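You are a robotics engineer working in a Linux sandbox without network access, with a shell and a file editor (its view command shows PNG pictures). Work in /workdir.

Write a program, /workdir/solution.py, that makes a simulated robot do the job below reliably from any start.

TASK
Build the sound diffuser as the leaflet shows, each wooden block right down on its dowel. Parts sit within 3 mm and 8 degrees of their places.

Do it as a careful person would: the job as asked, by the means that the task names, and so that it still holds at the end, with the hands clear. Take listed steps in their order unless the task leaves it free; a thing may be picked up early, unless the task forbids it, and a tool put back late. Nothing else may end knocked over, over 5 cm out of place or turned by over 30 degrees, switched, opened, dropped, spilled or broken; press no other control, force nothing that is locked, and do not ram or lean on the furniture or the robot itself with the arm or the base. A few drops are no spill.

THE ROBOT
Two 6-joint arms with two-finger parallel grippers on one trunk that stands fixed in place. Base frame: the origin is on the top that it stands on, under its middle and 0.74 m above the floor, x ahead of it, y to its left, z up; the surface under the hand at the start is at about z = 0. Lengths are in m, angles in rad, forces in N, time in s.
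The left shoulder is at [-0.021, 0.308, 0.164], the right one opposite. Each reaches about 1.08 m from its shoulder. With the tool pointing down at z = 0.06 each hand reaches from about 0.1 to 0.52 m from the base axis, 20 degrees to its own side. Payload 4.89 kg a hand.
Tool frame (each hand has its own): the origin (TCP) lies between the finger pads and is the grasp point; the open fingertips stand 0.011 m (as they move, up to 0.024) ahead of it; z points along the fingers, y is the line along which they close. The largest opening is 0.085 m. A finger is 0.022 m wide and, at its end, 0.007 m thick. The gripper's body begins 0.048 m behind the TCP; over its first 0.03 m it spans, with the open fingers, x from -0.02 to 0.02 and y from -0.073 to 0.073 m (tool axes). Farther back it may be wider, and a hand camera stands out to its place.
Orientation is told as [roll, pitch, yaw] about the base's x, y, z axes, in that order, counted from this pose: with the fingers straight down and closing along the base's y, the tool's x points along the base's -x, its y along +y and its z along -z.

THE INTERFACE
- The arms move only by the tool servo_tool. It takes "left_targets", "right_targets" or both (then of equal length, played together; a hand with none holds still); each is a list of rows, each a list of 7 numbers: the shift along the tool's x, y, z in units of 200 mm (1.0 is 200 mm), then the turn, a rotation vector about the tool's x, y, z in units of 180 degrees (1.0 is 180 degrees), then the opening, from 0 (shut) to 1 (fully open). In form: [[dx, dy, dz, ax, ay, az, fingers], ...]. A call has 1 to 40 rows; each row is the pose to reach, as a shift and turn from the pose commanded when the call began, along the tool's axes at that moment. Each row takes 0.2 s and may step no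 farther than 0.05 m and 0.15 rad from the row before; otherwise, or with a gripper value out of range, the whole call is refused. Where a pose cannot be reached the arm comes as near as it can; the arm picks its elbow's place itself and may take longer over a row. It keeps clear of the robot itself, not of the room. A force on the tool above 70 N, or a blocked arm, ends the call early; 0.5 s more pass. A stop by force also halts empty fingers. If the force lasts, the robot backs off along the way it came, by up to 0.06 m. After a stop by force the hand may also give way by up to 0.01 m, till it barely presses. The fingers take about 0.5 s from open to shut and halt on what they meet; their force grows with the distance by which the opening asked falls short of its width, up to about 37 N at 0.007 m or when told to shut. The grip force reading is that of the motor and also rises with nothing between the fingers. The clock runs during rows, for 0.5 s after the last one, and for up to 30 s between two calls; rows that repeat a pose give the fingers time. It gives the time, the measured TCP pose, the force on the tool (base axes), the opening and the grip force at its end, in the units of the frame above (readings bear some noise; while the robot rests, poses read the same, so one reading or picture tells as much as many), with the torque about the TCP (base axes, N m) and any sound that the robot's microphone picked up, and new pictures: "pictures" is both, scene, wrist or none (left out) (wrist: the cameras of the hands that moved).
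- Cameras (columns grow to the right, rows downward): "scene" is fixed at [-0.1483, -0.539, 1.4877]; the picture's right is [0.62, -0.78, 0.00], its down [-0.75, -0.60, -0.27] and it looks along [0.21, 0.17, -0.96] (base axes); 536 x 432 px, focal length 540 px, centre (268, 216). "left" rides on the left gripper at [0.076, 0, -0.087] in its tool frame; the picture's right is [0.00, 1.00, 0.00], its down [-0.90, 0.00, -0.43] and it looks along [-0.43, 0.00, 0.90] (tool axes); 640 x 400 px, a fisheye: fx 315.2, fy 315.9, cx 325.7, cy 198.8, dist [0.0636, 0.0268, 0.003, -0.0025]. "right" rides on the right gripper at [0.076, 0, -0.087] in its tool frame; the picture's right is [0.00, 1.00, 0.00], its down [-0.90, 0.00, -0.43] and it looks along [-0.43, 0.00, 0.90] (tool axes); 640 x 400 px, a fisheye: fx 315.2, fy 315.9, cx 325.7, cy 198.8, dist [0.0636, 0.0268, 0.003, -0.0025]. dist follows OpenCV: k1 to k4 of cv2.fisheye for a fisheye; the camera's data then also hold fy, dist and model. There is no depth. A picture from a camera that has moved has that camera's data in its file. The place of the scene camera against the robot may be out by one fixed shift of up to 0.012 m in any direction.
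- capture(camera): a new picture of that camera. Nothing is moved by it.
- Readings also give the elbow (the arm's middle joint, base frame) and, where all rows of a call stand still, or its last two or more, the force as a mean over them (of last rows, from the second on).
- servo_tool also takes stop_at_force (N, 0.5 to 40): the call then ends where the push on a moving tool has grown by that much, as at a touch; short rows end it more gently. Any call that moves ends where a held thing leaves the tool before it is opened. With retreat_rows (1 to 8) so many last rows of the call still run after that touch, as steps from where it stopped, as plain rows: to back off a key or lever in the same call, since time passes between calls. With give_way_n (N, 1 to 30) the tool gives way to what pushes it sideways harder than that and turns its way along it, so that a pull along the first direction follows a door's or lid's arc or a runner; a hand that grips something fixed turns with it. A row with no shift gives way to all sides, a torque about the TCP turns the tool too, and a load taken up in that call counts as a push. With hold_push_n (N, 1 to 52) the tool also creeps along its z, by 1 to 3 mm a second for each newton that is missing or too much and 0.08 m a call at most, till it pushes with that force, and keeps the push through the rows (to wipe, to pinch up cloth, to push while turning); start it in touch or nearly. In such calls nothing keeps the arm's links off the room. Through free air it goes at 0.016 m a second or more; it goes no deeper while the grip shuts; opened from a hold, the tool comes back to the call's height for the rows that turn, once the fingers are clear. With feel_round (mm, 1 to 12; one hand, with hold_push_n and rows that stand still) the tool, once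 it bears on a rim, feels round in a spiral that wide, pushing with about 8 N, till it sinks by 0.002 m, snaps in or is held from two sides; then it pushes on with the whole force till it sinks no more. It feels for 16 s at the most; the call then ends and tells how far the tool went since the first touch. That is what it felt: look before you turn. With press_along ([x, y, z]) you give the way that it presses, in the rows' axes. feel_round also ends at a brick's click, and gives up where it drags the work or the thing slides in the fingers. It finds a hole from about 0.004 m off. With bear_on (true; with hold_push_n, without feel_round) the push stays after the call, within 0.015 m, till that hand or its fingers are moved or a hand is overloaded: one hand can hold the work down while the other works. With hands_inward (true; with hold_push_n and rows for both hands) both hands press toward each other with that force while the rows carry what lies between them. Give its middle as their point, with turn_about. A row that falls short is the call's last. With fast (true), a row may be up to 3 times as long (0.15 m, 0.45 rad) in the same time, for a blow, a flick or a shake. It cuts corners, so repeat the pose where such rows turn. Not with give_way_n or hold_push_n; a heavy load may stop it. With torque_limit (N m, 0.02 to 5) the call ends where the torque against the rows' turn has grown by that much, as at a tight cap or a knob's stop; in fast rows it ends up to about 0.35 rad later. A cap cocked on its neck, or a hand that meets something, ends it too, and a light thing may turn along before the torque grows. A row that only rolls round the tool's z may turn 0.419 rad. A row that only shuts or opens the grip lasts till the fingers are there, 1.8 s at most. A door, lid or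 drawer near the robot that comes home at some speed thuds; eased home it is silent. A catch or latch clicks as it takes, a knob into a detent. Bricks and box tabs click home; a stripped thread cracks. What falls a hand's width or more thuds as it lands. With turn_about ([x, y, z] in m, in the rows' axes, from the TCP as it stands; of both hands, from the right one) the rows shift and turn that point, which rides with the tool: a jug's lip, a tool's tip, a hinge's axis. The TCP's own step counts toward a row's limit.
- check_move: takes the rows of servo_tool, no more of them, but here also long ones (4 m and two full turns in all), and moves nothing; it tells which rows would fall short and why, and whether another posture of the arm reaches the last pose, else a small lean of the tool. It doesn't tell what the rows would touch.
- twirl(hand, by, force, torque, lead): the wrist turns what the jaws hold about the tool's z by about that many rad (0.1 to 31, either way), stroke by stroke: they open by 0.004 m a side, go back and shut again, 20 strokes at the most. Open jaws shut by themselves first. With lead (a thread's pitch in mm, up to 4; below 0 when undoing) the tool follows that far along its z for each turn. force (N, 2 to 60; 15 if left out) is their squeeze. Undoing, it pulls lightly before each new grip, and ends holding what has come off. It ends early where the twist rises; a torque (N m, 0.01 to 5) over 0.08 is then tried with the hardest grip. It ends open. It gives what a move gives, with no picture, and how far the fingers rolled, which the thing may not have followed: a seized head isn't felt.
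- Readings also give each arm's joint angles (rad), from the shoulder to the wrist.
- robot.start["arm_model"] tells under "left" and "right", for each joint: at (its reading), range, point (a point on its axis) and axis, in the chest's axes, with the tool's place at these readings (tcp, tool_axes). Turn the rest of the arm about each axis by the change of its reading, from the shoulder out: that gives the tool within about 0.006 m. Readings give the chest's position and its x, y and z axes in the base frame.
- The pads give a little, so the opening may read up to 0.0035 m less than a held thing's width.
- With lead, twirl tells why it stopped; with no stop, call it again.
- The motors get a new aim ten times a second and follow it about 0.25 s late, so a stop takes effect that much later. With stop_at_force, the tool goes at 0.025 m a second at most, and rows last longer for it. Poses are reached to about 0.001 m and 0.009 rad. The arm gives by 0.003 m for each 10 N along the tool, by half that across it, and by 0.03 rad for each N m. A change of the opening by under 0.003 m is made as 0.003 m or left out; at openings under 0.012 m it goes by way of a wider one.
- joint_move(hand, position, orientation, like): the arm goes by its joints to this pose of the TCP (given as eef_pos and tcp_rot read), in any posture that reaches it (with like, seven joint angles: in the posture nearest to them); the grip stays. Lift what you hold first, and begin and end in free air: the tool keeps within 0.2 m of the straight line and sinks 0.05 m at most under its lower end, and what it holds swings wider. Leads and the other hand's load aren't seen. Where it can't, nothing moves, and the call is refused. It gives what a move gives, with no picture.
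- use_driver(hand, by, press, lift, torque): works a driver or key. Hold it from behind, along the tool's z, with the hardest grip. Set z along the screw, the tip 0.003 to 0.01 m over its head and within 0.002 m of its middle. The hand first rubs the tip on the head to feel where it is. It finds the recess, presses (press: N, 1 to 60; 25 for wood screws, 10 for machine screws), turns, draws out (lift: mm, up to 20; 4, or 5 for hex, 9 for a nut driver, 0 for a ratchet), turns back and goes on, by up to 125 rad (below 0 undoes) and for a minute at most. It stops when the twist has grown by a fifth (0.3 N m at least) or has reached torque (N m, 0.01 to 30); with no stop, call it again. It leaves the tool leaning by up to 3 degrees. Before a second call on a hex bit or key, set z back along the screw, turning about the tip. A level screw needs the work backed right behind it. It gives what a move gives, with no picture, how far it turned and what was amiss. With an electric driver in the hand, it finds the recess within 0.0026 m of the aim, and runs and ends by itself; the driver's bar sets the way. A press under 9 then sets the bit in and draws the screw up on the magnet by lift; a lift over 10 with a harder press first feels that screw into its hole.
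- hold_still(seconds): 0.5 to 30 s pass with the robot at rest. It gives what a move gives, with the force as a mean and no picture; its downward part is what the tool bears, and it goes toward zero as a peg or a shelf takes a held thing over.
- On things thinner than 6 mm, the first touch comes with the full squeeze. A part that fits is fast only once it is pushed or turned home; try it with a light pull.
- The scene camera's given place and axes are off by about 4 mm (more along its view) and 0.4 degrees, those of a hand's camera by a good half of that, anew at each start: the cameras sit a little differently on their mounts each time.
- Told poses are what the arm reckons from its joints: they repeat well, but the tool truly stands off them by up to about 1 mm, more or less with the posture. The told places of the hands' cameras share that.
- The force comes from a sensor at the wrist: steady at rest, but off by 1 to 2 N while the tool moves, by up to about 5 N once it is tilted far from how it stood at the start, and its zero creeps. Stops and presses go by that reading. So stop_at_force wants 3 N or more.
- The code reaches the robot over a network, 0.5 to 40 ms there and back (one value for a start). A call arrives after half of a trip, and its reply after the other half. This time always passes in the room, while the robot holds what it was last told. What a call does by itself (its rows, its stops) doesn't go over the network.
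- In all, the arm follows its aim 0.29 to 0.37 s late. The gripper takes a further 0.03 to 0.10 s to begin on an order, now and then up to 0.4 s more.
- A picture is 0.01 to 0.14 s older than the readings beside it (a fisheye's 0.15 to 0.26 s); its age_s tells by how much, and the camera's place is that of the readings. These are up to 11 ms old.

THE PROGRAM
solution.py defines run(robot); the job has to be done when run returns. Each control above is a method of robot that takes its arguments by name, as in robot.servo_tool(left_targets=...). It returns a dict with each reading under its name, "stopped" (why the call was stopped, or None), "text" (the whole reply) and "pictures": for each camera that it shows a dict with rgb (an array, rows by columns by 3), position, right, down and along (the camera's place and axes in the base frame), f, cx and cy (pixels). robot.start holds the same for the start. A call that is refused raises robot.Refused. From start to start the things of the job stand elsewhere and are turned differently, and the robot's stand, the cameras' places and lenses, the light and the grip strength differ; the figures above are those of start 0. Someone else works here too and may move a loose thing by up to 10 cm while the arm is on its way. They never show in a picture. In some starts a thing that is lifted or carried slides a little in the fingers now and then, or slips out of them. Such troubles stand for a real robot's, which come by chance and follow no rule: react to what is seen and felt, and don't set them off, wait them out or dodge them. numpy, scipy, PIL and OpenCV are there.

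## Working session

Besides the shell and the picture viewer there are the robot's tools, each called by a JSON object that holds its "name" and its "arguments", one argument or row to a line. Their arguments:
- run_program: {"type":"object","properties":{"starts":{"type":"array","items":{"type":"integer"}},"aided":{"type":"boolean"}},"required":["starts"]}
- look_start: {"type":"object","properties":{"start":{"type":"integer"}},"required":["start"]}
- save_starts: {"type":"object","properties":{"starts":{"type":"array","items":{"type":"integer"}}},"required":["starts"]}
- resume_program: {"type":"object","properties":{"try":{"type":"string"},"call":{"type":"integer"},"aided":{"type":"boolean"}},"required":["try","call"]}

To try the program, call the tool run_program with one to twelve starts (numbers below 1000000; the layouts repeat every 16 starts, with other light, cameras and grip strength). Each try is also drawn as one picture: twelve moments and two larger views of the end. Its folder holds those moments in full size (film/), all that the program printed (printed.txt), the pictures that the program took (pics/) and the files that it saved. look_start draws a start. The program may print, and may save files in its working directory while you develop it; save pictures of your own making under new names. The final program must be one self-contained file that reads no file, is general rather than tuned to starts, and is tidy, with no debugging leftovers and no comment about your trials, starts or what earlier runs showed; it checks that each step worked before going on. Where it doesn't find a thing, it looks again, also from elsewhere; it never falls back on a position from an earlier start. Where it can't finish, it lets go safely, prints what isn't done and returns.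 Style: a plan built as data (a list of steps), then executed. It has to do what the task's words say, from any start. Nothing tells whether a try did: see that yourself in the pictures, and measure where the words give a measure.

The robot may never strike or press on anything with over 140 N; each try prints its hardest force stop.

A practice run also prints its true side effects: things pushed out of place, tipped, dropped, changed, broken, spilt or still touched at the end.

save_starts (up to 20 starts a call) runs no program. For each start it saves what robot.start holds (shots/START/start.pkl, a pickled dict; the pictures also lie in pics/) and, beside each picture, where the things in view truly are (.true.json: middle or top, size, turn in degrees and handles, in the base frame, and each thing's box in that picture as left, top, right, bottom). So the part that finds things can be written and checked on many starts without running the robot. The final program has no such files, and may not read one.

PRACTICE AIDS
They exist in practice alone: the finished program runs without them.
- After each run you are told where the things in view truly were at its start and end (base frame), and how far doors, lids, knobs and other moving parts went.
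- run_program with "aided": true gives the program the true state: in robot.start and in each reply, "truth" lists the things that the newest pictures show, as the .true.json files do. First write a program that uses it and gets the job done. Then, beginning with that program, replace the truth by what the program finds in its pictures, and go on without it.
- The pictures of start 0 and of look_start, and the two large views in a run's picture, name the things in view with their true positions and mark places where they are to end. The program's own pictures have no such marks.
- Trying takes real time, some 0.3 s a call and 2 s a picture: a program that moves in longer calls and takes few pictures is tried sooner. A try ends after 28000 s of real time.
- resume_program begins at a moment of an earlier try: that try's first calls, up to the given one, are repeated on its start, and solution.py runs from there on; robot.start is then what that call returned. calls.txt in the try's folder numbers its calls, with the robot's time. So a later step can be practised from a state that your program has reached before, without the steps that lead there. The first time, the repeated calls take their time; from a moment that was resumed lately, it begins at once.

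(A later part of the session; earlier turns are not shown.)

```bash
cd /workdir; cat src/30_see.py src/35_board.py
```

```text
# ------------------------------------------------------------------ pictures

BENCH_MIDDLE = 0.27  # ahead of the robot
HUE_WEIGHTS = np.array([[1 / 3, 1, 0], [1 / 3, -1, 1], [1 / 3, 0, -1]], np.float32)
Fit = namedtuple("Fit", "pose support points pixels normals")


class View:
    """A picture from a hand's fisheye camera, with the boxes of the robot that block its sight."""

    def __init__(self, picture, mount, blinds, things):
        axes = np.column_stack([picture["right"], picture["down"], picture["along"]])
        self.told = pose(picture["position"], Rotation.from_matrix(axes).as_rotvec())
        self.pose = self.told @ mount
        self.focal = np.array([picture["f"], picture["fy"]])
        self.centre = np.array([picture["cx"], picture["cy"]])
        self.lens = np.append(picture["dist"][::-1], 1)
        self.rgb = np.asarray(picture["rgb"], np.float32)
        self.blinds = blinds
        bench = level_grid((BENCH_MIDDLE, self.eye[1]), 0.4, 0.0, 0.015)[:, 13:-13].reshape(-1, 3)
        shown = self.sees(bench, things)
        self.bench = np.median(tint(self.colours(bench[shown] if shown.any() else bench)), axis=0)

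    @property
    def eye(self):
        return self.pose[:3, 3]

    def project(self, points):
        local = into(self.pose, points)
        angle = np.arctan2(length(local[..., :2]), local[..., 2])
        return unit(local[..., :2]) * (angle * np.polyval(self.lens, angle ** 2))[..., None] * self.focal + self.centre

    def on_level(self, pixels, z):
        """Where the rays through these pixels meet a level plane."""
        plane = (pixels - self.centre) / self.focal
        angle = length(plane)
        for _ in range(10):
            angle = length(plane) / np.polyval(self.lens, angle ** 2)
        rays = np.append(unit(plane) * np.sin(angle)[..., None], np.cos(angle)[..., None], axis=-1) @ self.pose[:3, :3].T
        return self.eye + rays * (z - self.eye[2]) / np.minimum(rays[..., 2:], -0.05)

    def frames(self, points):
        pixels = self.project(points)
        ahead = into(self.pose, points)[..., 2] > 0
        return ahead & ((pixels > 3) & (pixels < np.array(self.rgb.shape[1::-1]) - 4)).all(-1)

    def sees(self, points, boxes=()):
        return self.frames(points) & ~hidden(self.eye, points, [*self.blinds, *boxes])

    def sample(self, pixels):
        grid = pixels.reshape(len(pixels), -1, 2).astype(np.float32)
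        colours = cv2.remap(self.rgb, grid, None, cv2.INTER_LINEAR, borderMode=cv2.BORDER_REPLICATE)
        return colours.reshape(pixels.shape[:-1] + (3,))

    def colours(self, points):
        return self.sample(self.project(points))

    def tints(self, points):
        """Tints against the bench's, which takes out the light and the camera's cast."""
        return tint(self.colours(points)) - self.bench


def level_grid(centre, radius, z, step):
    axis = np.arange(-radius, radius, step)
    return np.stack(np.broadcast_arrays(centre[0] + axis, centre[1] + axis[:, None], z), axis=-1)


def tint(colours):
    """Red against green, green against blue, and brightness, as logarithms."""
    red, green, blue = np.moveaxis(np.log(colours + 4), -1, 0)
    return np.stack([red - green, green - blue, np.log(colours.mean(-1) + 4)], axis=-1)


def contrast(a, b):
    """How unlike two colours are, for their brightness; a change of hue counts more than one of shade."""
    return length((a - b) @ HUE_WEIGHTS) / ((a + b).mean(-1) / 2 + 25)


def edge_pieces(start, end, piece=0.012):
    """A straight edge, short of its corners, as pieces of five points each."""
    size = length(end - start)
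    count = max(int(round((size - 0.005) / piece)), 1)
    margin = 0.0025 / size
    return (start + (end - start) * np.linspace(margin, 1 - margin, 5 * count)[:, None]).reshape(count, 5, 3)


def ring_pieces(corners, piece):
    return np.concatenate([edge_pieces(a, b, piece) for a, b in zip(corners, np.roll(corners, 1, axis=0))])


def block_outline(solid, eye, piece=0.012):
    """The silhouette of a block and the edges of its upper face, as the eye sees them; the edges are eased."""
    sights = unit(into(solid.pose, eye) - np.concatenate([np.diag(solid.half), -np.diag(solid.half)]))
    facing = {(axis, sign): sign * sights[axis + 3 * (sign < 0), axis] for axis in range(3) for sign in (1, -1)}
    edges = []
    for axis, first, second in product(range(3), (1, -1), (1, -1)):
        faces = ((axis + 1) % 3, first), ((axis + 2) % 3, second)
        shown = [facing[face] > 0.13 for face in faces]
        if shown[0] != shown[1] or all(shown) and any(sign * solid.pose[2, a] > 0.7 for a, sign in faces):
            bulge = unit(np.ones(2) if all(shown) else abs(np.array([facing[face] for face in faces[::-1]])))
            half = solid.half - EASING * np.roll([0, *(1 - bulge)], axis)
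            edges.append(out_of(solid.pose, edge_pieces(*[np.roll([end, first, second], axis) * half for end in (-1, 1)], piece)))
    return np.concatenate(edges)


def shrunk(boxes):
    return [Box(b.pose, b.half - 0.001) for b in boxes]


def fit_outline(view, frame, edges, solids, others, reach, play=0.0):
    """Move a thing's pose till its edges lie on edges of the picture.

    The edges and the thing's own solids are given in its frame. The reach tells how far to search,
    in shifts and turns along its own axes; the play adds a little freedom for the fine steps.
    The support is the share of its visible edges that were found.
    """
    guess = frame
    for coarse in (True, False, False, False):
        reach = np.maximum(reach, 0.0 if coarse else play)
        free = np.nonzero(reach)[0]
        points = edges[view.sees(out_of(frame, edges), shrunk(moved(frame, solids)) + others).all(-1)]
        if len(points) < 6:
            return Fit(frame, 0.0, points[:0, 2], np.zeros((0, 2)), np.zeros((0, 2)))
        pixels = view.project(out_of(frame, points))
        normals = unit(np.gradient(pixels, axis=1))[..., ::-1] * [1, -1]
        nudged = [view.project(out_of(frame @ pose(*np.split(step, 2)), points[:, 2])) for step in 1e-3 * np.diag(reach)[free]]
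        slopes = 1e3 * ((nudged - pixels[:, 2]) * normals[:, 2]).sum(-1).T  # pixels per whole reach
        span = min(abs(slopes).sum(-1).max() + 3, 45) if coarse else 3.5
        offsets = np.arange(-round(span) - 1, round(span) + 1.1, 0.5)
        profiles = view.sample(pixels[:, :, None] + offsets[:, None] * normals[:, :, None]).mean(1)
        strength, offsets = contrast(profiles[:, 4:], profiles[:, :-4]), offsets[2:-2]
        if coarse:
            change = best_alignment(strength, offsets, slopes)
        else:
            found, weights = nearest_edges(strength, offsets)
            strayed = np.concatenate(difference(guess, frame))[free] / reach[free]
            change = np.zeros(len(free))
            for _ in range(8):
                trust = slopes.T * weights / (1 + ((slopes @ change - found) / 0.6) ** 2)
                change = np.linalg.solve(trust @ slopes + 0.2 * np.eye(len(free)), trust @ found - 0.2 * strayed)
        step = np.zeros(6)
        step[free] = change * reach[free]
        frame = frame @ pose(*np.split(step, 2))
    good = (weights > 0.42) & (abs(slopes @ change - found) < 0.9)
    marks = pixels[:, 2] + found[:, None] * normals[:, 2]
    return Fit(frame, good.mean(), points[good, 2], marks[good], normals[good, 2])


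def best_alignment(strength, offsets, slopes):
    """Try all changes of pose on a grid; return the one that lays most pieces on edges."""
    peaks = strength / (strength + 0.08) * (strength >= ndimage.maximum_filter1d(strength, 3, axis=1))
    votes = ndimage.gaussian_filter1d(peaks, 2.0, axis=1)
    counts = np.minimum(np.percentile(abs(slopes), 90, axis=0).astype(int), 16)
    grid = np.stack(np.meshgrid(*[np.arange(-n, n + 1) / max(n, 1) for n in counts]), axis=-1).reshape(-1, len(counts))
    index = np.clip(np.rint((grid @ slopes.T - offsets[0]) * 2).astype(int), 0, len(offsets) - 1)
    scores = votes[np.arange(len(votes)), index].sum(-1)
    return grid[np.argmax(scores * (1 - 0.04 * (grid ** 2).sum(-1)))]


def nearest_edges(strength, offsets):
    """For each piece, the offset of the edge that is most likely its own, and a weight for it."""
    before, here, after = strength[:, :-2], strength[:, 1:-1], strength[:, 2:]
    worth = here / (here + 0.08) * ((here > before) & (here >= after) & (here > 0.035))
    at = np.arange(len(here)), np.argmax(worth * np.exp(-offsets[1:-1] ** 2 / 6), axis=1)
    fine = 0.25 * (after[at] - before[at]) / np.maximum(2 * here[at] - before[at] - after[at], 1e-6)
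    return offsets[1:-1][at[1]] + np.clip(fine, -0.25, 0.25), worth[at]


# ------------------------------------------------------------------ the board


def cell_pose(cell, z):
    return pose(((cell[0] - 2) * PITCH, (cell[1] - 1.5) * PITCH, z))


def block_half(wood):
    return np.array([SIDE, SIDE, HEIGHT[wood]]) / 2


def seat(cell, wood):
    """The middle of a block that is right down on its dowel, in the board's frame."""
    return cell_pose(cell, FLOOR + HEIGHT[wood] / 2)


def board_solids(built):
    """The tray, the tab and the blocks that are in place, in the board's frame."""
    return [box(np.eye(4), RIM * [-1, -1, 0], RIM),
            box(np.eye(4), (-TAB[0], -TAB[1], 0), (TAB[0], -RIM[1], TAB[2]))] \
        + [Box(seat(cell, wood), block_half(wood)) for cell, wood in built.items()]


def dowel_outline(top, eye):
    """The edge of a dowel's bright end: the chamfer's foot where the chamfer faces the eye, else its brow."""
    angles = np.linspace(0, 2 * np.pi, 30, endpoint=False).reshape(6, 5)
    outward = np.stack([np.cos(angles), np.sin(angles), 0 * angles], axis=-1)
    faces = (CHAMFER[1] * outward[:, 2:3] + CHAMFER[0] * UP) @ (eye - top) > 0
    return top + DOWEL_RADIUS * outward - np.where(faces[..., None], CHAMFER[1] * UP, CHAMFER[0] * outward)


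def board_outline(built, eye):
    """The rim's outer edge, the free dowels' tops and the upper edges of the blocks in place."""
    edges = [ring_pieces(RIM * CORNERS, 0.02)]
    for cell in CELLS:
        if cell in built:
            pieces = block_outline(Box(seat(cell, built[cell]), block_half(built[cell])), eye)
            edges.append(pieces[pieces[:, 0, 2] > FLOOR + HEIGHT[built[cell]] - 0.02])
        else:
            edges.append(dowel_outline(cell_pose(cell, DOWEL_TOP)[:3, 3], eye))
    return np.concatenate(edges)


def fit_board(view, board, built, others, reach, play=0.0):
    return fit_outline(view, board, board_outline(built, into(board, view.eye)), board_solids(built), others, reach, play)


def tab_poses(view, half_length):
    """Where a teal tab of this size may lie: x along it, either way round."""
    points = level_grid(view.eye, 0.6, TAB[2], 0.002)
    tints = view.tints(points)
    for limit in (-0.55, -0.42, -0.32):
        labels, _ = ndimage.label(view.frames(points) & (tints[..., 0] < limit) & (tints[..., 1] > -0.65))
        for number in np.nonzero(np.bincount(labels.ravel())[1:] > 40)[0] + 1:
            centre, size, degrees = cv2.minAreaRect(points[labels == number][:, :2].astype(np.float32))
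            if abs(half_length - max(size) / 2) < 0.01 and min(size) < 0.04:
                yaw = np.radians(degrees + 90 * (size[1] > size[0]))
                yield from (on_table(*centre, yaw), on_table(*centre, yaw + np.pi))


def find_board(view, built):
    """The board's pose, if the picture shows it."""
    guesses = [tab @ pose((0, (RIM[1] + TAB[1]) / 2, 0)) for tab in tab_poses(view, TAB[0])]
    fits = [fit_board(view, guess, built, [], (0.01, 0.008, 0, 0, 0, 0.06)) for guess in guesses]
    fits = [fit for fit in fits if fit.support > 0.7 and len(fit.points) > 60]
    return max(fits, key=lambda fit: fit.support).pose if fits else None


def calibrate(views, fits, guess):
    """From several fits of the board, find how the camera truly sits on its mount, and the board's pose."""
    def misses(values):
        board = guess @ on_table(*values[6:])
        result = [values[:6] * [1, 1, 0.5, 0.5, 0.5, 0.5] / 0.004]
        for view, fit in zip(views, fits):
            view.pose = view.told @ pose(values[:3], values[3:6])
            result.append(((view.project(out_of(board, fit.points)) - fit.pixels) * fit.normals).sum(-1))
        return np.concatenate(result)

    values = least_squares(misses, np.zeros(9), x_scale=1e-3, loss="soft_l1", f_scale=0.3).x
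    return pose(values[:3], values[3:6]), guess @ on_table(*values[6:]), np.median(abs(misses(values)))


# ------------------------------------------------------------------ the leaflet

INKS = {"maple": (0.1, 0.3, -0.4), "cherry": (0.5, 0.45, -0.75),
        "padauk": (0.8, 0.05, -1.05), "walnut": (0.2, 0.05, -1.3)}  # tints against the paper's
Leaflet = namedtuple("Leaflet", "solid pattern")


def find_leaflet(view, others):
    """Find the leaflet by its view from above and read the wood of each cell, if the picture shows it."""
    page = pose(turn=(np.pi / 2 - PAGE_LEAN, 0, 0))

    def printed(points):
        return out_of(page, points * [PRINT_SCALE, PRINT_SCALE, 0] + [0, PRINT_HEIGHT, 0])

    middles = np.array([cell_pose(cell, 0)[:3, 3] for cell in CELLS])
    squares = [ring_pieces(middle + CORNERS * PITCH / 2, PITCH) for middle in middles]
    edges = printed(np.concatenate([ring_pieces(RIM * CORNERS, 0.02), *squares]))
    tab = printed(np.array([0, -(RIM[1] + TAB[1]) / 2, 0]))
    for guess in tab_poses(view, TAB[0] * PRINT_SCALE):
        guess = guess @ pose((0, -tab[1], 0))
        if into(guess @ page, view.eye)[2] < 0.1:
            continue
        fit = fit_outline(view, guess, edges, [], others, (0.006, 0.008, 0, 0, 0, 0.12))
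        spots = out_of(fit.pose, printed(middles[:, None] + CORNERS * PITCH / 5))
        margin = out_of(fit.pose, printed(CORNERS * [RIM[0] + 0.012, PITCH, 0]))
        if fit.support < 0.75 or not view.sees(spots, others).all():
            continue
        tints = tint(view.colours(spots)) - np.median(tint(view.colours(margin)), axis=0)
        misses = length((np.median(tints, axis=1)[:, None] - np.array(list(INKS.values()))) * [1, 1, 0.6])
        nearest, second = np.sort(misses)[:, :2].T
        if (nearest < 0.55 * second).all():
            woods = [list(INKS)[n] for n in misses.argmin(axis=1)]
            return Leaflet(box(fit.pose @ page, *PAGE), dict(zip(CELLS, woods)))
    return None
```

```bash
cd /workdir; cat src/38_blocks.py src/40_plan.py
```

```text
# ------------------------------------------------------------------ the loose blocks

TOP_TINTS = {"maple": (-0.27, -0.17, 0.48), "cherry": (0.11, 0.07, 0.14),
             "padauk": (0.42, -0.27, -0.13), "walnut": (-0.06, -0.25, -0.42)}
SIDE_TINTS = {"maple": (0.04, -0.04, -0.4), "cherry": (0.36, 0.24, -0.8),
              "padauk": (0.74, -0.12, -1.1), "walnut": (0.17, -0.07, -1.4)}
SHADOW = np.array([-0.15, -0.25, -0.8])  # what the hand's shadow adds to a tint
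LYING = pose(turn=(0, np.pi / 2, 0))


@dataclass(eq=False)
class Block:
    """A loose block. Its frame lies in its middle, with z along its length."""
    wood: str
    pose: np.ndarray
    merit: float = 0.0  # how well the picture agreed
    distance: float = 1.0  # from the camera that measured it
    doubtful: bool = False  # seen badly, or not where it was

    @property
    def solid(self):
        return Box(self.pose, block_half(self.wood))

    @property
    def upright(self):
        return self.pose[2, 2] > 0.9


def tint_miss(tints, expected):
    """How far tints lie from the expected one, given that they may be in shadow."""
    off, weights = tints - expected, np.array([1, 1, 0.4])
    shade = np.clip((off * SHADOW) @ weights ** 2 / (SHADOW ** 2 @ weights ** 2), 0, 1.3)
    return length((off - shade[..., None] * SHADOW) * weights) + 0.08 * shade


def top_candidates(view, centre, radius, wood, lying):
    """Poses at which the picture, laid flat at the height of such a block's top, shows a rectangle of its size."""
    step, height = 0.002, SIDE if lying else HEIGHT[wood]
    points = level_grid(centre, radius, height, step)
    colours = cv2.GaussianBlur(view.colours(points), (0, 0), 0.6)
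    likely = view.frames(points) & (tint_miss(tint(cv2.blur(colours, (9, 9))) - view.bench, TOP_TINTS[wood]) < 0.3)
    rows, columns = np.nonzero(likely)
    if not len(rows):
        return []
    slopes = [cv2.Sobel(colours @ HUE_WEIGHTS, -1, *way, scale=0.25) / (colours.mean(-1, keepdims=True) + 25)
              for way in ((1, 0), (0, 1))]
    yaws = np.radians(np.arange(0, 180, 6))
    halves = np.array([HEIGHT[wood] if lying else SIDE, SIDE]) / 2 / step
    edges = []
    for yaw in yaws:
        across = length(slopes[0] * np.cos(yaw, dtype="f") + slopes[1] * np.sin(yaw, dtype="f"))
        along = length(slopes[1] * np.cos(yaw, dtype="f") - slopes[0] * np.sin(yaw, dtype="f"))
        edges.append(np.pad(np.maximum(across - along, 0) / (across + 0.06), 32))
    scores = []
    for n, yaw in enumerate(yaws if lying else yaws[:15]):
        sides = []
        for axis, sign in product((0, 1), (1, -1)):
            normal = np.array([np.cos(yaw + axis * np.pi / 2), np.sin(yaw + axis * np.pi / 2)])
            spots = sign * halves[axis] * normal + np.linspace(-0.75, 0.75, 6)[:, None] * halves[1 - axis] * normal[::-1] * [-1, 1]
            strength = edges[(n + 15 * axis) % 30]
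            sides.append(np.mean([strength[rows + dy, columns + dx] for dx, dy in np.rint(spots).astype(int) + 32], axis=0))
        scores.append((np.mean(sides, axis=0) + np.min(sides, axis=0)) / 2)
    best = np.zeros(likely.shape)
    best[likely] = np.max(scores, axis=0)
    peaks = ((best == ndimage.maximum_filter(best, 9)) & (best > 0.24))[likely]
    return [on_table(*point[:2], yaw, height / 2) @ (LYING if lying else np.eye(4))
            for point, yaw in zip(points[likely][peaks], yaws[np.argmax(scores, axis=0)[peaks]])]


def judge_block(view, wood, frame, others, reach, colour_weight=1.0):
    """Fit a block that rests on the bench to the picture, and tell how well edges and colours agree."""
    level = on_table(*frame[:2, 3], np.arctan2(-frame[0, 1], frame[1, 1]))
    solid = Box(np.linalg.inv(level) @ frame, block_half(wood))
    fit = fit_outline(view, level, block_outline(solid, into(level, view.eye)), [solid], others, (reach, reach, 0, 0, 0, 30 * reach))
    frame, misses = fit.pose @ solid.pose, []
    for axis, sign in product(range(3), (1, -1)):
        spots = out_of(frame, np.roll(CORNERS[:, ::-1] * [sign, 0.55, 0.55], axis, axis=1) * solid.half)
        normal = sign * frame[:3, axis]
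        shown = view.sees(spots, others)
        if normal[2] > 0.9 and shown.sum() < 3:
            return Block(wood, frame)
        if unit(view.eye - spots.mean(0)) @ normal > 0.2 and shown.any():
            expected = TOP_TINTS[wood] if normal[2] > 0.9 else SIDE_TINTS[wood]
            misses.append(tint_miss(view.tints(spots[shown]), expected).mean() * (1 if normal[2] > 0.9 else 0.6))
    return Block(wood, frame, fit.support - colour_weight * max(misses, default=1), length(view.eye - frame[:3, 3]))


def fit_block(view, wood, frame, others, reach):
    """Fit a block in any pose to the picture; the reach is along its own axes."""
    edges = into(frame, block_outline(Box(frame, block_half(wood)), view.eye, 0.007))
    return fit_outline(view, frame, edges, [Box(np.eye(4), block_half(wood))], others, reach)


def find_blocks(view, centre, radius, fixed, lying=False):
    """The blocks that the picture shows on the bench round this place, among the fixed things."""
    guesses = [(wood, frame) for wood in HEIGHT for flat in {False, lying}
               for frame in top_candidates(view, centre, radius, wood, flat)]
    waiting = [judge_block(view, wood, frame, fixed, 0.003) for wood, frame in guesses if frame[0, 3] > -0.1]
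    found = []
    for block in sorted(waiting, key=lambda block: -block.merit):
        others = fixed + [other.solid for other in found]
        if block.merit > 0.25 and box_gaps(*stacked([block.solid]), others)[0] > -0.004:
            block = judge_block(view, block.wood, block.pose, others, 0.002)
            block.doubtful = block.merit < 0.37 + 0.8 * block.distance
            if block.merit > 0.5:
                found.append(block)
    return found


# ------------------------------------------------------------------ what is known of the bench

KIT_TOP = FLOOR + max(HEIGHT.values())
BENCH_TOP = box(np.eye(4), (-1, -2, -1), (2, 2, 0))
ROOM_TOP = 0.3  # no thing on the bench is taken to be higher


def slab(top, near=-1.0, right=-2.0, left=2.0):
    return box(np.eye(4), (near, right, -0.5), (2, left, top))


class Bench:
    """The board, the leaflet and the blocks, as last seen."""

    def __init__(self):
        self.board = self.leaflet = None
        self.built = {}  # wood by cell
        self.blocks = []
        self.extent = []  # the places where the kit's things have been seen

    def fixed(self, built=None):
        return (moved(self.board, board_solids(built or self.built)) if self.board is not None else []) \
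            + ([self.leaflet.solid] if self.leaflet else [])

    def things(self, but=None):
        return self.fixed() + [block.solid for block in self.blocks if block is not but]

    def sure(self):
        return [block for block in self.blocks if not block.doubtful]

    def beside(self, margin, top):
        """The bench to both sides of the kit, where other people's things stand."""
        ys = [y for _, y in self.extent]
        return [slab(top, left=min(ys) - margin), slab(top, right=max(ys) + margin)] if ys else [slab(top)]

    def unknown(self):
        """Where the hands must not go, for not having been looked at."""
        return self.beside(0.2, ROOM_TOP) + ([] if self.leaflet else [slab(ROOM_TOP, near=0.42)])

    def lacking(self, wood):
        """How many blocks of this wood are neither in place nor in sight."""
        wanted = list(self.leaflet.pattern.values()).count(wood) - list(self.built.values()).count(wood)
        return wanted - sum(block.wood == wood for block in self.sure())


# ------------------------------------------------------------------ planning

GRIP_DEPTH = 0.020  # fingertips stay over a neighbour of the next lower wood
PICK_OPENING, RELEASE_OPENING = 0.058, 0.052
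TILTS = (0.0, -0.2, 0.2, -0.4, 0.4, -0.6, 0.6, -0.8, 0.8, -1.0, 1.0)
REST = np.array([-2.0, -0.1, 0.9, 0.8, np.pi / 2, -1.0])  # nearly upright, out of the other arm's way
CAMERA, SIGHT = np.array([0.076, 0, -0.087]), unit(np.array([-0.4, 0, 0.92]))  # in the tool's frame
FLIP = pose(turn=(np.pi, 0, 0))

# Take the block, whose frame is start, to end with the tool at this tilt; cell is None for a place on the bench.
Move = namedtuple("Move", "cost arm block tilt start end cell")


def grasp_of(wood, tilt):
    """The tool's pose in the frame of a block that it holds by its top, closing along the block's y."""
    pad = 0.009  # from the fingertip to the middle of the grip
    depth = GRIP_DEPTH - pad * np.cos(tilt) - 0.011 * abs(np.sin(tilt))
    return tool_pose((0, 0, HEIGHT[wood] / 2 - depth), 0, tilt) @ pose((0, 0, pad - fingertip(SIDE)))


def quarters(frame):
    return np.array([frame @ pose(turn=(0, 0, n * np.pi / 2)) for n in range(4)])


def hover(arm, tcps, on_board):
    """The poses above these at which the hand and its block clear the whole kit.

    Close to the arm's own base, the way up from the bench slants as the hand leans, round the shoulder.
    """
    slanted = (length(tcps[..., :2, 3] - arm.base[:2]) < 0.18) & (not on_board)
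    result = raised(tcps, KIT_TOP + 0.02)
    result[..., :2, 3] -= 0.11 * tcps[..., :2, 2] * slanted[..., None]
    return result


class Planner:
    """Chooses grasps, places to look from and ways through the air. It moves nothing."""

    def __init__(self, arms, bench):
        self.arms, self.bench = arms, bench
        self.refused = []  # arms and poses that the robot turned down

    def other(self, arm):
        return next(other for other in self.arms if other is not arm)

    def other_links(self, arm):
        """The other arm's links, once it is at rest."""
        other = self.other(arm)
        return other.links() if other.resting else other.posture(self.rest_joints(other))[1]

    def shoulder_range(self, arm, obstacles):
        """How far the shoulder can swing either way from the board; tall blocks near the base stand in its way."""
        tall = [solid for solid in obstacles if apart(solid.pose, pose(arm.base)) < 0.25 and solid.half[2] > 0.03]
        if not tall:
            return -np.pi, np.pi
        pans = np.linspace(-np.pi, np.pi, 127)
        free = arm.link_gaps(np.array([(pan, -0.3, *REST[2:]) for pan in pans]), tall) > 0.004
        x, y, _ = (self.bench.board[:3, 3] - arm.base) * arm.mirror
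        stretches = ndimage.label(free)[0]
        return pans[stretches == stretches[np.argmax(free & (pans > np.arctan2(y, x) - 0.5))]][[0, -1]]

    def rest_joints(self, arm):
        return np.append(max(REST[0], self.shoulder_range(arm, self.bench.things())[0] + 0.15), REST[1:])

    def change_cost(self, arm):
        return 0.5 * (not self.other(arm).resting) + 0.3 * (not arm.calibrated)

    def body_costs(self, arm, tcps, obstacles):
        """How awkward each pose is for the arm itself; infinite where it cannot be taken."""
        joints = arm.joints_for(tcps)
        gaps = arm.body_gaps(joints, self.other_links(arm))
        if (gaps > 0).any():
            gaps[gaps > 0] = np.minimum(gaps[gaps > 0], arm.link_gaps(joints[gaps > 0], obstacles) - 0.004)
            low, high = self.shoulder_range(arm, obstacles)
            gaps[(joints[:, 0] < low - 0.1) | (joints[:, 0] > high + 0.1)] = -1
        for side, tcp in self.refused:
            gaps[(side == arm.side) & (abs(tcps - tcp).max(axis=(1, 2)) < 0.02)] = -1
        return np.where(gaps > 0, 25 * np.maximum(0.02 - gaps, 0), np.inf)

    def options(self, arm, wood, frames, obstacles, on_board, tilts=TILTS):
        """The cost of coming down with each tilt (rows) on each frame of a block (columns); infinite if it cannot be done."""
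        grasps = np.repeat([grasp_of(wood, tilt) for tilt in tilts], len(frames), axis=0)
        tcps = np.tile(frames, (len(tilts), 1, 1)) @ grasps
        rises = hover(arm, tcps, on_board) - tcps
        hand = hand_boxes(RELEASE_OPENING if on_board else PICK_OPENING)
        costs = np.zeros(len(tcps))
        for share in (0, 1, 0.25, 0.5, 0.75):
            alive = np.isfinite(costs)
            if alive.any():
                poses = tcps[alive] + share * rises[alive]
                cost = self.body_costs(arm, poses, obstacles)
                if share and not on_board:
                    cost[tool_gaps(poses @ np.linalg.inv(grasps[alive]), [Box(np.eye(4), block_half(wood))], obstacles) < 0] = np.inf
                costs[alive] = np.maximum(costs[alive], cost)
        alive = np.isfinite(costs)
        if alive.any():
            gaps = tool_gaps(tcps[alive], hand, obstacles + [BENCH_TOP] + self.bench.unknown())
            bulk = tool_gaps(tcps[alive], hand[:3], obstacles + [BENCH_TOP])
            strays = tool_gaps(tcps[alive], hand, self.bench.beside(0.07, KIT_TOP))
            costs[alive] += np.where(gaps > 0.003, 30 * np.maximum(0.012 - gaps, 0), np.inf) \
                + 25 * np.maximum(0.02 - bulk, 0) + np.clip(-30 * strays, 0, 1.5)
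        return costs.reshape(len(tilts), -1) + [[0.5 * abs(tilt) + 0.3 * max(tilt, 0)] for tilt in tilts]

    def best_frame(self, move, frames, on_board):
        """The frame for the block that suits the move's arm and tilt best, or None."""
        costs = self.options(move.arm, move.block.wood, frames, self.bench.things(move.block), on_board, [move.tilt])[0]
        return frames[costs.argmin()] if np.isfinite(costs).any() else None

    def moves(self, block, starts, ends, cell=None):
        """The moves that bring the block from one of the starts to each of the ends, the cheapest first."""
        moves, obstacles = [], self.bench.things(block)
        for arm in self.arms:
            picks = self.options(arm, block.wood, starts, obstacles, False)
            if np.isfinite(picks).any() and len(ends):
                costs = picks.min(axis=1)[:, None] + self.options(arm, block.wood, ends, obstacles, cell is not None)
                moves += [Move(cost + self.change_cost(arm), arm, block, TILTS[n], starts[picks[n].argmin()], end, cell)
                          for end, cost, n in zip(ends, costs.min(axis=0), costs.argmin(axis=0)) if np.isfinite(cost)]
        return sorted(moves, key=lambda move: move.cost)

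    def can_take(self, wood, frame, obstacles, on_board=False):
        return any(np.isfinite(self.options(arm, wood, quarters(frame), obstacles, on_board)).any() for arm in self.arms)

    def next_cell(self, wood):
        """The free cell of this wood to fill first: going backward, the one that best bears being last drops out."""
        bench = self.bench
        cells = [cell for cell in CELLS if bench.leaflet.pattern[cell] == wood and cell not in bench.built]

        def cost_if_last(cell):
            place = bench.board @ seat(cell, wood)
            obstacles = bench.fixed({**bench.built, **{other: wood for other in cells if other != cell}})
            return min(self.options(arm, wood, quarters(place), obstacles, True).min() + 5 * apart(place, pose(arm.base))
                       for arm in self.arms)

        while len(cells) > 1:
            cells.remove(min(cells, key=cost_if_last))
        return cells[0]

    def next_move(self, wood, cell):
        """The move that fills the cell, or else one that must come before it."""
        bench = self.bench
        place = bench.board @ seat(cell, wood)
        blocks = [block for block in bench.sure() if block.wood == wood]
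        for block in blocks:
            if not block.upright:
                return self.set_aside(block)

        def to_place(block, frame):
            return self.moves(block, quarters(frame), quarters(place), cell)

        moves = [move for block in blocks for move in to_place(block, block.pose)]
        if moves:
            move = min(moves, key=lambda move: move.cost + self.convenience(move.start))
            return self.rescue(move) or move
        for block in blocks:
            move = self.set_aside(block, lambda spot: to_place(block, spot))
            if move:
                return move
        return self.clear_way(wood, [(place, None)] + [(block.pose, block) for block in blocks])

    def convenience(self, frame):
        """Blocks that lie far from the board, or behind a shoulder, are best taken early."""
        arm = min(self.arms, key=lambda arm: length(arm.base - self.bench.board[:3, 3]))
        x, y, _ = (frame[:3, 3] - arm.base) * arm.mirror
        return 1.5 * (min(np.arctan2(y, x), 0) - apart(frame, self.bench.board))

    def rescue(self, move):
        """Set aside a block that no arm could get at any more after this move."""
        bench = self.bench
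        then, at_last = bench.fixed({**bench.built, move.cell: move.block.wood}), bench.fixed(bench.leaflet.pattern)
        for block in bench.sure():
            if block is not move.block and block.upright and not self.can_take(block.wood, block.pose, then):
                rescue = self.set_aside(block, lambda spot: self.can_take(block.wood, spot, at_last))
                if rescue:
                    return rescue
        return None

    def clear_way(self, wood, stations):
        """Set aside a loose block that keeps the hand from one of these stations."""
        for frame, own in stations:
            if self.can_take(wood, frame, self.bench.things(own), not own):
                continue
            frames = quarters(frame)
            costs = np.array([self.options(arm, wood, frames, self.bench.fixed(), not own) for arm in self.arms])
            for index in np.argsort(costs, axis=None)[:np.isfinite(costs).sum()]:
                _, tilt, quarter = np.unravel_index(index, costs.shape)
                hand = moved(frames[quarter] @ grasp_of(wood, TILTS[tilt]), hand_boxes(PICK_OPENING))
                for block in self.bench.blocks:
                    if block is not own and box_gaps(*stacked([block.solid]), hand)[0] < 0.005:
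                        move = self.set_aside(block, lambda spot: apart(spot, frame) > 0.17)
                        if move:
                            return move
        return None

    def free_spots(self, block, lying):
        """Frames for the block on the kit's part of the bench, those with most room first."""
        (near, right), (far, left) = np.min(self.bench.extent, axis=0), np.max(self.bench.extent, axis=0)
        height = (SIDE if lying else HEIGHT[block.wood]) / 2
        points = np.array(list(product(np.arange(near, far, 0.03), np.arange(right, left, 0.03), [height])))
        bases = [rod_box(arm.base * [1, 1, 0], arm.base, 0.13) for arm in self.arms] + [rod_box(*rod) for rod in TRUNK]
        room = point_gaps(points, self.bench.things(block) + bases).min(axis=1)
        worth = np.minimum(room, 0.12) - 0.05 * length(points - block.pose[:3, 3])
        worth[room < 0.035 + lying * HEIGHT[block.wood] / 2] = -1
        spots = []
        while worth.max() > -1 and len(spots) < 30:
            point = points[np.argmax(worth)]
            worth[length(points - point) < 0.05] = -1
            spots.append([pose(point, (0, 0, yaw)) for yaw in np.radians(np.arange(0, 360, 60))])
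        return np.array(spots).reshape(-1, 4, 4) @ (LYING if lying else np.eye(4))

    def set_aside(self, block, suits=None):
        """A move to a free spot that suits. A lying block is stood up; one on its head is laid down first."""
        on_head = block.pose[2, 2] < -0.9
        starts = quarters(block.pose @ FLIP if on_head else block.pose)
        spots = self.free_spots(block, on_head)
        if on_head:
            spots = np.concatenate([quarters(spot)[::2] for spot in spots])
        return next((move for move in self.moves(block, starts, spots) if not suits or suits(move.end)), None)

    def viewpoints(self, target, distance, earlier, arms, sight):
        """Arms and poses from which to look at the target along the sight, the best first and unlike the earlier ones."""
        bench, choices = self.bench, []
        yaws, tilts, ranges = np.array(list(product(np.radians(np.arange(0, 360, 30)), (0.25, -0.05, 0.55, 0.85, -0.4), (1, 1.35)))).T
        tcps = np.array([tool_pose((0, 0, 0), yaw, tilt) for yaw, tilt in zip(yaws, tilts)])
        sights = tcps[:, :3, :3] @ SIGHT
        eyes = target - distance * ranges[:, None] * sights
        tcps[:, :3, 3] = eyes - tcps[:, :3, :3] @ CAMERA
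        patch = level_grid(target, 0.11, target[2], 0.05).reshape(-1, 3)
        for arm in arms:
            free = tool_gaps(tcps, arm.boxes(), bench.things() + bench.unknown() + [slab(KIT_TOP)]) > 0.02
            costs = self.body_costs(arm, tcps, bench.things()) + self.change_cost(arm) + 2 * (ranges - sights @ sight)
            for n in np.nonzero(free & np.isfinite(costs))[0]:
                joints = arm.joints_for(tcps[n])
                rods = arm.posture(joints)[1][:-1] + self.other_links(arm) + TRUNK
                cost = costs[n] + 0.08 * length(joints - arm.joints())
                cost += 3 * hidden(eyes[n], patch, [rod_box(*rod) for rod in rods] + bench.fixed()[2:]).mean()
                cost += sum(np.exp(-(length(view.eye - eyes[n]) / 0.08) ** 2)
                            + 0.5 * np.exp(-length(view.pose[:3, 0] - tcps[n, :3, 1]) ** 2) for view in earlier[-4:])
                choices.append((cost, arm, tcps[n]))
        return [choice[1:] for choice in sorted(choices, key=lambda choice: choice[0])]

    def route(self, arm, goal):
        """The tool poses, one a row, of a way through the air to these joint angles; None if there is none."""
        start, links, things, carried = arm.joints(), self.other(arm).links(), self.bench.things(), arm.boxes()
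        air = things + self.bench.unknown() + [slab(KIT_TOP)]

        def gaps(joints):
            return np.array([arm.body_gaps(joints, links) - 0.005, arm.link_gaps(joints, things) - 0.003,
                             tool_gaps(arm.posture(joints)[0], carried, air) - 0.008]).T

        def postures(way):
            return np.concatenate([swing(arm, a, b) for a, b in zip(way, way[1:])])

        def clear(way):
            return np.isfinite(way).all() and (gaps(postures(way)) > least).all()

        def lifted(joints, by):
            higher = arm.joints_for(raised(arm.posture(joints)[0], by))
            return higher + 2 * np.pi * np.round((joints - higher) / (2 * np.pi))

        def ways():
            rolls = [roll for roll in goal[5] + 2 * np.pi * np.arange(-1, 2) if abs(roll) < 4.8]
            ends = [np.append(goal[:5], roll) for roll in sorted(rolls, key=lambda roll: abs(roll - start[5]))]
            for end in ends:
                yield [start, end]
                yield from ([start, lifted((start + end) / 2, by), end] for by in (0.05, 0.12, 0.22))
                yield from ([start, lifted(start, by), lifted(end, by), end] for by in (0.06, 0.15, 0.28))
            chance = np.random.default_rng(0)
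            vias = np.array([start, *ends])[chance.integers(len(ends) + 1, size=(2, 1500))]
            vias = vias[0] + (vias[1] - vias[0]) * chance.random((1500, 1))
            vias += chance.normal(size=(1500, 6)) * chance.random((1500, 1)) * [0.6, 0.5, 0.6, 0.6, 0.5, 0.8]
            vias = vias[(gaps(vias) > 0).all(axis=1) & (length(arm.joints_for(arm.posture(vias)[0])[:, :5] - vias[:, :5]) < 0.01)]
            yield from joined_trees([[start]], [[end] for end in ends], vias[:300], clear)

        least = np.minimum(gaps(np.array([start, goal])).min(axis=0) - 0.001, 0)
        return next((list(arm.posture(postures(way))[0]) for way in ways() if clear(way)), None)


def joined_trees(outward, inward, vias, clear):
    """Grow two trees of ways through the vias; yield a whole way whenever they meet."""
    for via in vias:
        grown = []
        for tree in (outward, inward):
            nearest = sorted(tree, key=lambda way: length(way[-1] - via) + 0.3 * len(way))[:2]
            way = next((way + [via] for way in nearest if clear([way[-1], via])), None)
            if way:
                tree.append(way)
                grown.append(way)
        if len(grown) == 2:
            yield grown[0] + grown[1][-2::-1]
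```

```bash
cd /workdir; cat src/50_job.py
```

```text
# ------------------------------------------------------------------ the job

GRIP_OPENING = 0.030
TOUCH = 7.0  # newtons
BENCH_DEPTH = 0.56


class Builder:
    """Carries out the steps of the plan. A step raises Trouble if it cannot be seen to have worked."""

    def __init__(self, robot):
        self.arms = [Arm(robot, side) for side in ("right", "left")]
        self.bench = Bench()
        self.planner = Planner(self.arms, self.bench)

    # moving

    def rest(self, arm):
        if not arm.resting:
            self.fly(arm, self.planner.route(arm, self.planner.rest_joints(arm)))
            arm.resting = True

    def travel(self, arm, tcp, opening=None):
        """Go through the air to this pose, once the other arm has made room."""
        self.rest(self.planner.other(arm))
        way = self.planner.route(arm, arm.joints_for(tcp))
        arm.resting = arm.resting and not way
        self.fly(arm, way, opening)

    def fly(self, arm, way, opening=None):
        if not way:
            raise Trouble(f"the {arm.side} arm has no clear way")
        stop = arm.follow(way, opening)
        if not stop and length(difference(arm.tcp, way[-1])[0]) > 0.004:
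            arm.aim = arm.tcp
            stop = arm.follow(straight(arm.aim, way[-1]))
        self.check_grip(arm)
        if stop or length(difference(arm.tcp, way[-1])[0]) > 0.01:
            arm.aim = arm.tcp
            raise Trouble(f"the {arm.side} arm was held up on its way")

    def check_grip(self, arm):
        if arm.load and not arm.holding:
            raise Trouble(f"the {arm.load.wood} block slipped from the fingers")

    def lower(self, arm, tcp, height, on_board):
        """Come down toward the pose, to this height over it, or till the tool touches. Tell whether it touched.

        A height below the pose asks for a touch, and the way is taken more slowly.
        """
        arm.perch = hover(arm, tcp, on_board)
        way = (arm.perch - tcp) / (arm.perch - tcp)[2, 3]
        start, end = tcp + way * (arm.aim[2, 3] - tcp[2, 3]), tcp + way * height
        stop = arm.follow(straight(arm.aim, start) + straight(start, end, 0.003 if height < 0 else 0.04), stop_at_force=TOUCH)
        self.check_grip(arm)
        return bool(stop)

    def rise(self, arm):
        if arm.perch is not None:
            perch, arm.perch = arm.perch, None
            self.fly(arm, straight(arm.aim, perch))

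    # looking

    def look(self, arm):
        """Take a picture; it also tells how a held block sits."""
        picture = arm.picture()
        self.check_grip(arm)
        rods = arm.links()[:-1] + self.planner.other(arm).links() + TRUNK
        blinds = moved(arm.tcp, hand_boxes(arm.width)) + [rod_box(*rod) for rod in rods]
        view = View(picture, arm.mount, blinds, self.bench.things())
        if arm.load:
            self.follow_load(arm, view)
            view.blinds += moved(arm.tcp, [arm.load.solid])
        return view

    def look_at(self, target, distance, earlier=(), arms=None, sight=-UP):
        """A picture of the target from a new side, or None if no hand can get there."""
        arms = arms or [arm for arm in self.arms if arm.load] or self.arms
        for arm, tcp in self.planner.viewpoints(target, distance, earlier, arms, sight)[:6]:
            try:
                self.travel(arm, tcp)
                return self.look(arm)
            except Trouble:
                if arm.load and not arm.holding:
                    raise
        return None

    def search(self, around, spread, distance, sight=-UP):
        """Yield pictures and their targets round a place, always of the spots that were seen least."""
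        spots = level_grid((BENCH_DEPTH / 2, around[1]), 0.9, 0.03, 0.04).reshape(-1, 3)
        spots = spots[(spots[:, 0] > 0) & (spots[:, 0] < BENCH_DEPTH)]
        worth = np.exp(-length(spots[:, :2] - around) / spread)
        nearby = np.exp(-(length(spots[:, None] - spots) / 0.12) ** 2)
        views = []
        for _ in range(14):
            n = np.argmax(nearby @ worth / np.sqrt(nearby.sum(axis=1)))
            worth *= 1 - 0.6 * nearby[n]
            view = self.look_at(spots[n], distance, views, sight=sight)
            if view:
                yield view, spots[n]
                views.append(view)
                worth[view.sees(spots, self.bench.things()) & (length(spots - view.eye) < 1.3 * distance)] *= 0.25

    def take_in(self, view, centre, radius, lying=False):
        """Bring what is known of the blocks round this place in line with the picture."""
        bench = self.bench
        for block in bench.sure():
            if length(block.pose[:2, 3] - centre[:2]) < radius:
                others = bench.fixed() + [other.solid for other in bench.sure() if other is not block]
                seen = judge_block(view, block.wood, block.pose, others, 0.005, colour_weight=0.4)
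                if seen.distance < max(block.distance, 0.3):
                    block.doubtful = seen.merit < 0.45
                    if not block.doubtful:
                        block.pose, block.distance = seen.pose, seen.distance
        found = find_blocks(view, centre, radius, bench.fixed() + [block.solid for block in bench.sure()], lying)
        bench.extent += [block.pose[:2, 3] for block in found if not block.doubtful]
        bench.blocks = found + [block for block in bench.blocks
                                if not block.doubtful or all(apart(block.pose, new.pose) > SIDE for new in found)]
        bench.blocks = [block for block in bench.blocks if not block.doubtful or bench.lacking(block.wood) > 0]

    def follow_board(self, view):
        """Measure the board anew. Return its pose as this picture has it, or None if it is not where it lay."""
        bench = self.bench
        others = [block.solid for block in bench.blocks]
        fit = fit_board(view, bench.board, bench.built, others, (0.005, 0.005, 0, 0, 0, 0.03), (0, 0, 0.001, 0.004, 0.004, 0))
        if fit.support < 0.55:
            return None
        bench.board = on_table(*fit.pose[:2, 3], yaw_of(fit.pose))
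        return fit.pose

    def follow_load(self, arm, view):
        """Measure how the block sits in the fingers; it may have slid or turned in them."""
        wood, frame, near = arm.load.wood, arm.tcp @ arm.load.pose, (0.002, 0.002, 0.001, 0.003, 0.01, 0.01)
        fit = fit_block(view, wood, frame, [], near)
        for turn in (0, -0.25, 0.25, -0.5, 0.5):
            if fit.support < 0.85:
                guess = arm.tcp @ pose((0, 0, 0.012), (0, turn, 0)) @ pose((0, 0, -0.012)) @ arm.load.pose
                slid = fit_block(view, wood, guess, [], (0.008, 0.001, 0.012, 0, 0.15, 0))
                slid = fit_block(view, wood, slid.pose, [], near)
                if slid.support * len(slid.points) > 1.1 * fit.support * len(fit.points):
                    fit = slid
        if fit.support > 0.5:
            arm.load.pose = np.linalg.inv(arm.tcp) @ fit.pose

    # the steps of the survey

    def lift_hands(self):
        for arm in self.arms:
            self.fly(arm, straight(arm.aim, raised(arm.aim, max(ROOM_TOP + 0.12 - arm.aim[2, 3], 0))))

    def find_board(self):
        bench = self.bench
        around = (BENCH_MIDDLE, -0.25) if bench.board is None else bench.board[:2, 3]
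        for view, _ in self.search(around, 0.25, 0.42):
            board = find_board(view, bench.built)
            if board is not None:
                bench.board = board
                bench.extent.append(board[:2, 3])
                return
        raise Trouble("the board was not found")

    def calibrate(self, arm):
        """Learn how the hand's camera sits, from pictures of the board from several sides."""
        bench, views, fits = self.bench, [], []
        for _ in range(9):
            view = self.look_at(raised(bench.board, DOWEL_TOP)[:3, 3], 0.27, views, [arm])
            fit = view and fit_board(view, bench.board, bench.built, [], (0.01, 0.01, 0.008, 0, 0, 0.04))
            if not fit or fit.support < 0.55:
                self.find_board()
                continue
            views, fits = views[-3:] + [view], fits[-3:] + [fit]
            if len(views) == 4:
                board = on_table(*fits[0].pose[:2, 3], yaw_of(fits[0].pose))
                mount, board, _ = calibrate(views, fits, board)
                fits = [fit_board(view, board, bench.built, [], (0.002, 0.002, 0, 0, 0, 0.01)) for view in views]
                mount, board, miss = calibrate(views, fits, board)
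                if miss < 0.4:
                    arm.mount, arm.calibrated, bench.board = mount, True, board
                    return
        raise Trouble(f"the {arm.side} camera could not be calibrated")

    def calibrate_nearer_camera(self):
        self.calibrate(min(self.arms, key=lambda arm: length(arm.base - self.bench.board[:3, 3])))

    def read_leaflet(self):
        for view, _ in self.search((0.46, self.bench.board[1, 3]), 0.15, 0.33, unit(np.array([0.6, 0, -0.8]))):
            self.bench.leaflet = find_leaflet(view, [])
            if self.bench.leaflet:
                return
        raise Trouble("the leaflet could not be read")

    def find_blocks(self, woods=tuple(HEIGHT)):
        """Look till all blocks of these woods are accounted for: closely at doubtful ones, else from place to place."""
        bench, views = self.bench, []
        lost = [block.pose for block in bench.blocks if block.doubtful and block.wood in woods]
        looks = self.search(lost[0][:2, 3], 0.1, 0.33) if lost else self.search(bench.board[:2, 3], 0.5, 0.38)
        for turn in range(30):
            wanted = [wood for wood in woods if bench.lacking(wood) > 0]
            if not wanted:
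                return
            hints = [block for block in bench.blocks if block.doubtful and block.wood in wanted]
            if hints and (lost or turn > 2) and turn % 3 < 2:
                hint = max(hints, key=lambda block: block.merit)
                view, target = self.look_at(hint.pose[:3, 3], 0.27, views), hint.pose[:3, 3]
                bench.blocks.remove(hint)
            else:
                view, target = next(looks, (None, None))
            if view:
                views.append(view)
                self.take_in(view, target, 0.33, lying=bool(lost))

    # the steps of the building

    def set_block(self, wood):
        """Bring a block of this wood onto one of its dowels, making room or trying anew as need be."""
        for _ in range(20):
            self.find_blocks([wood])
            cell = self.planner.next_cell(wood)
            move = self.planner.next_move(wood, cell)
            if not move:
                raise Trouble(f"no {wood} block can be brought there")
            try:
                if not move.arm.calibrated:
                    self.calibrate(move.arm)
                elif not self.planner.other(move.arm).resting:
                    self.rest(self.planner.other(move.arm))
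                else:
                    self.pick(move)
                    self.insert(move) if move.cell else self.put_down(move)
            except Trouble as trouble:
                print(f"{trouble}; trying anew")
                self.free_hand(move)
            if cell in self.bench.built:
                return
        raise Trouble("too many attempts")

    def pick(self, move):
        arm, block, start = move.arm, move.block, move.start
        grasp = grasp_of(block.wood, move.tilt)
        try:
            self.travel(arm, hover(arm, start @ grasp, False), PICK_OPENING)
        except Trouble:
            self.planner.refused.append((arm.side, start @ grasp))
            raise
        for tcp in (start @ grasp, move.end @ grasp):
            if not arm.reaches(tcp):
                self.planner.refused.append((arm.side, tcp))
                raise Trouble(f"a pose is out of the {arm.side} arm's reach")
        for height in (GRIP_DEPTH + 0.015, 0):
            before = block.pose
            self.take_in(self.look(arm), block.pose[:3, 3], 0.13)
            start = block.pose @ np.linalg.inv(before) @ start
            if block.doubtful or self.planner.best_frame(move, start[None], False) is None:
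                raise Trouble(f"the {block.wood} block cannot be taken as planned")
            if self.lower(arm, start @ grasp, height, False):
                raise Trouble("the fingers met something")
        arm.grip(GRIP_OPENING)
        if not arm.holding:
            raise Trouble(f"the fingers did not close on the {block.wood} block")
        self.bench.blocks.remove(block)
        arm.load = Block(block.wood, np.linalg.inv(arm.tcp) @ start)
        self.rise(arm)

    def insert(self, move):
        arm, bench, wood, cell = move.arm, self.bench, move.block.wood, move.cell
        for _ in range(4):
            end = self.planner.best_frame(move, quarters(bench.board @ seat(cell, wood)), True)
            if end is None:
                raise Trouble("the dowel is out of reach")
            self.travel(arm, hover(arm, end @ grasp_of(wood, move.tilt), True))
            if self.slide_on(arm, cell, np.linalg.inv(bench.board) @ end):
                bench.built[cell] = wood
                self.let_go(arm)
                self.check_seat(self.look(arm), cell)
                return
            self.rise(arm)
        raise Trouble(f"the {wood} block does not go onto its dowel")

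    def slide_on(self, arm, cell, place):
        """Lower the block to its place on the board, measuring both on the way. Tell whether it got right down."""
        bench = self.bench
        tops = [FLOOR + HEIGHT[wood] for other, wood in bench.built.items() if length(np.subtract(other, cell)) < 1.5]
        for height in (max(tops, default=DOWEL_TOP) - FLOOR + 0.008, -0.005):
            board = self.follow_board(self.look(arm))
            if board is None:
                self.rise(arm)
                self.find_board()
                return False
            if self.lower(arm, board @ place @ np.linalg.inv(arm.load.pose), height, True) != (height < 0):
                return False
        for _ in range(3):
            if self.clearance(arm) > FLOOR + 0.006:
                arm.feel_round()
                self.check_grip(arm)
            if self.clearance(arm) > FLOOR + 0.006:
                self.look(arm)
        return self.clearance(arm) < FLOOR + 0.006

    def clearance(self, arm):
        """How high the held block's underside is over the bench."""
        frame = arm.tcp @ arm.load.pose
        return frame[2, 3] - abs(frame[2, :3]) @ arm.load.solid.half

    def check_seat(self, view, cell):
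        bench = self.bench
        wood = bench.built[cell]
        self.follow_board(view)
        place = bench.board @ seat(cell, wood)
        others = [solid for solid in bench.things() if apart(solid.pose, place) > 0.001]
        fit = fit_block(view, wood, place, others, (0, 0, 0.015, 0, 0, 0.15))
        shift, turn = difference(place, fit.pose)
        return fit.support > 0.5 and length(shift) < 0.003 and length(turn) < 0.1

    def put_down(self, move):
        arm, wood = move.arm, move.block.wood
        self.travel(arm, hover(arm, move.end @ grasp_of(wood, move.tilt), False))
        for height in (0.02, -0.012):
            self.take_in(self.look(arm), move.end[:3, 3], 0.13)
            if self.planner.best_frame(move, move.end[None], False) is None \
                    or self.lower(arm, move.end @ np.linalg.inv(arm.load.pose), height, False) and self.clearance(arm) > 0.012:
                raise Trouble("the spot for the block is not free")
        self.bench.blocks.append(Block(wood, move.end))
        self.let_go(arm)

    def let_go(self, arm):
        arm.load = None
        arm.grip(RELEASE_OPENING)
        self.rise(arm)

    def free_hand(self, move):
        """After trouble, bring the hand back up, empty."""
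        arm = move.arm
        for _ in range(4):
            try:
                if arm.load and not arm.holding:
                    self.bench.blocks.append(Block(arm.load.wood, on_table(*arm.tcp[:2, 3], 0, SIDE / 2), doubtful=True))
                    arm.load = None
                if not arm.load:
                    return self.let_go(arm)
                self.rise(arm)
                spots = self.planner.free_spots(move.block, False)
                end = self.planner.best_frame(move, spots[length(spots[:, :2, 3] - move.end[:2, 3]) > 0.06], False)
                if end is not None:
                    move = move._replace(end=end, cell=None)
                    return self.put_down(move)
            except Trouble as trouble:
                print(f"{trouble}; trying anew")
        raise Trouble("there is no room to put the block down")

    def withdraw(self):
        for arm in self.arms:
            self.rest(arm)


def building_steps(builder):
    """Wood by wood, as the leaflet orders."""
    woods = list(builder.bench.leaflet.pattern.values())
    return [(f"set {wood} block {n + 1}", builder.set_block, wood) for wood in HEIGHT for n in range(woods.count(wood))]


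def carry_out(plan):
    """Do the steps in their order. Tell whether all of them worked."""
    for number, (_, action, *arguments) in enumerate(plan):
        try:
            action(*arguments)
        except Trouble as trouble:
            print(f"Stopped: {trouble}. Not done: " + "; ".join(step[0] for step in plan[number:]) + ".")
            return False
    return True


def run(robot):
    builder = Builder(robot)
    survey = [("lift the hands", builder.lift_hands),
              ("find the board", builder.find_board),
              ("calibrate a hand's camera", builder.calibrate_nearer_camera),
              ("read the leaflet", builder.read_leaflet),
              ("find the blocks", builder.find_blocks)]
    if carry_out(survey) and carry_out(building_steps(builder)):
        print("The diffuser is built.")
    carry_out([("withdraw the hands", builder.withdraw)])
```

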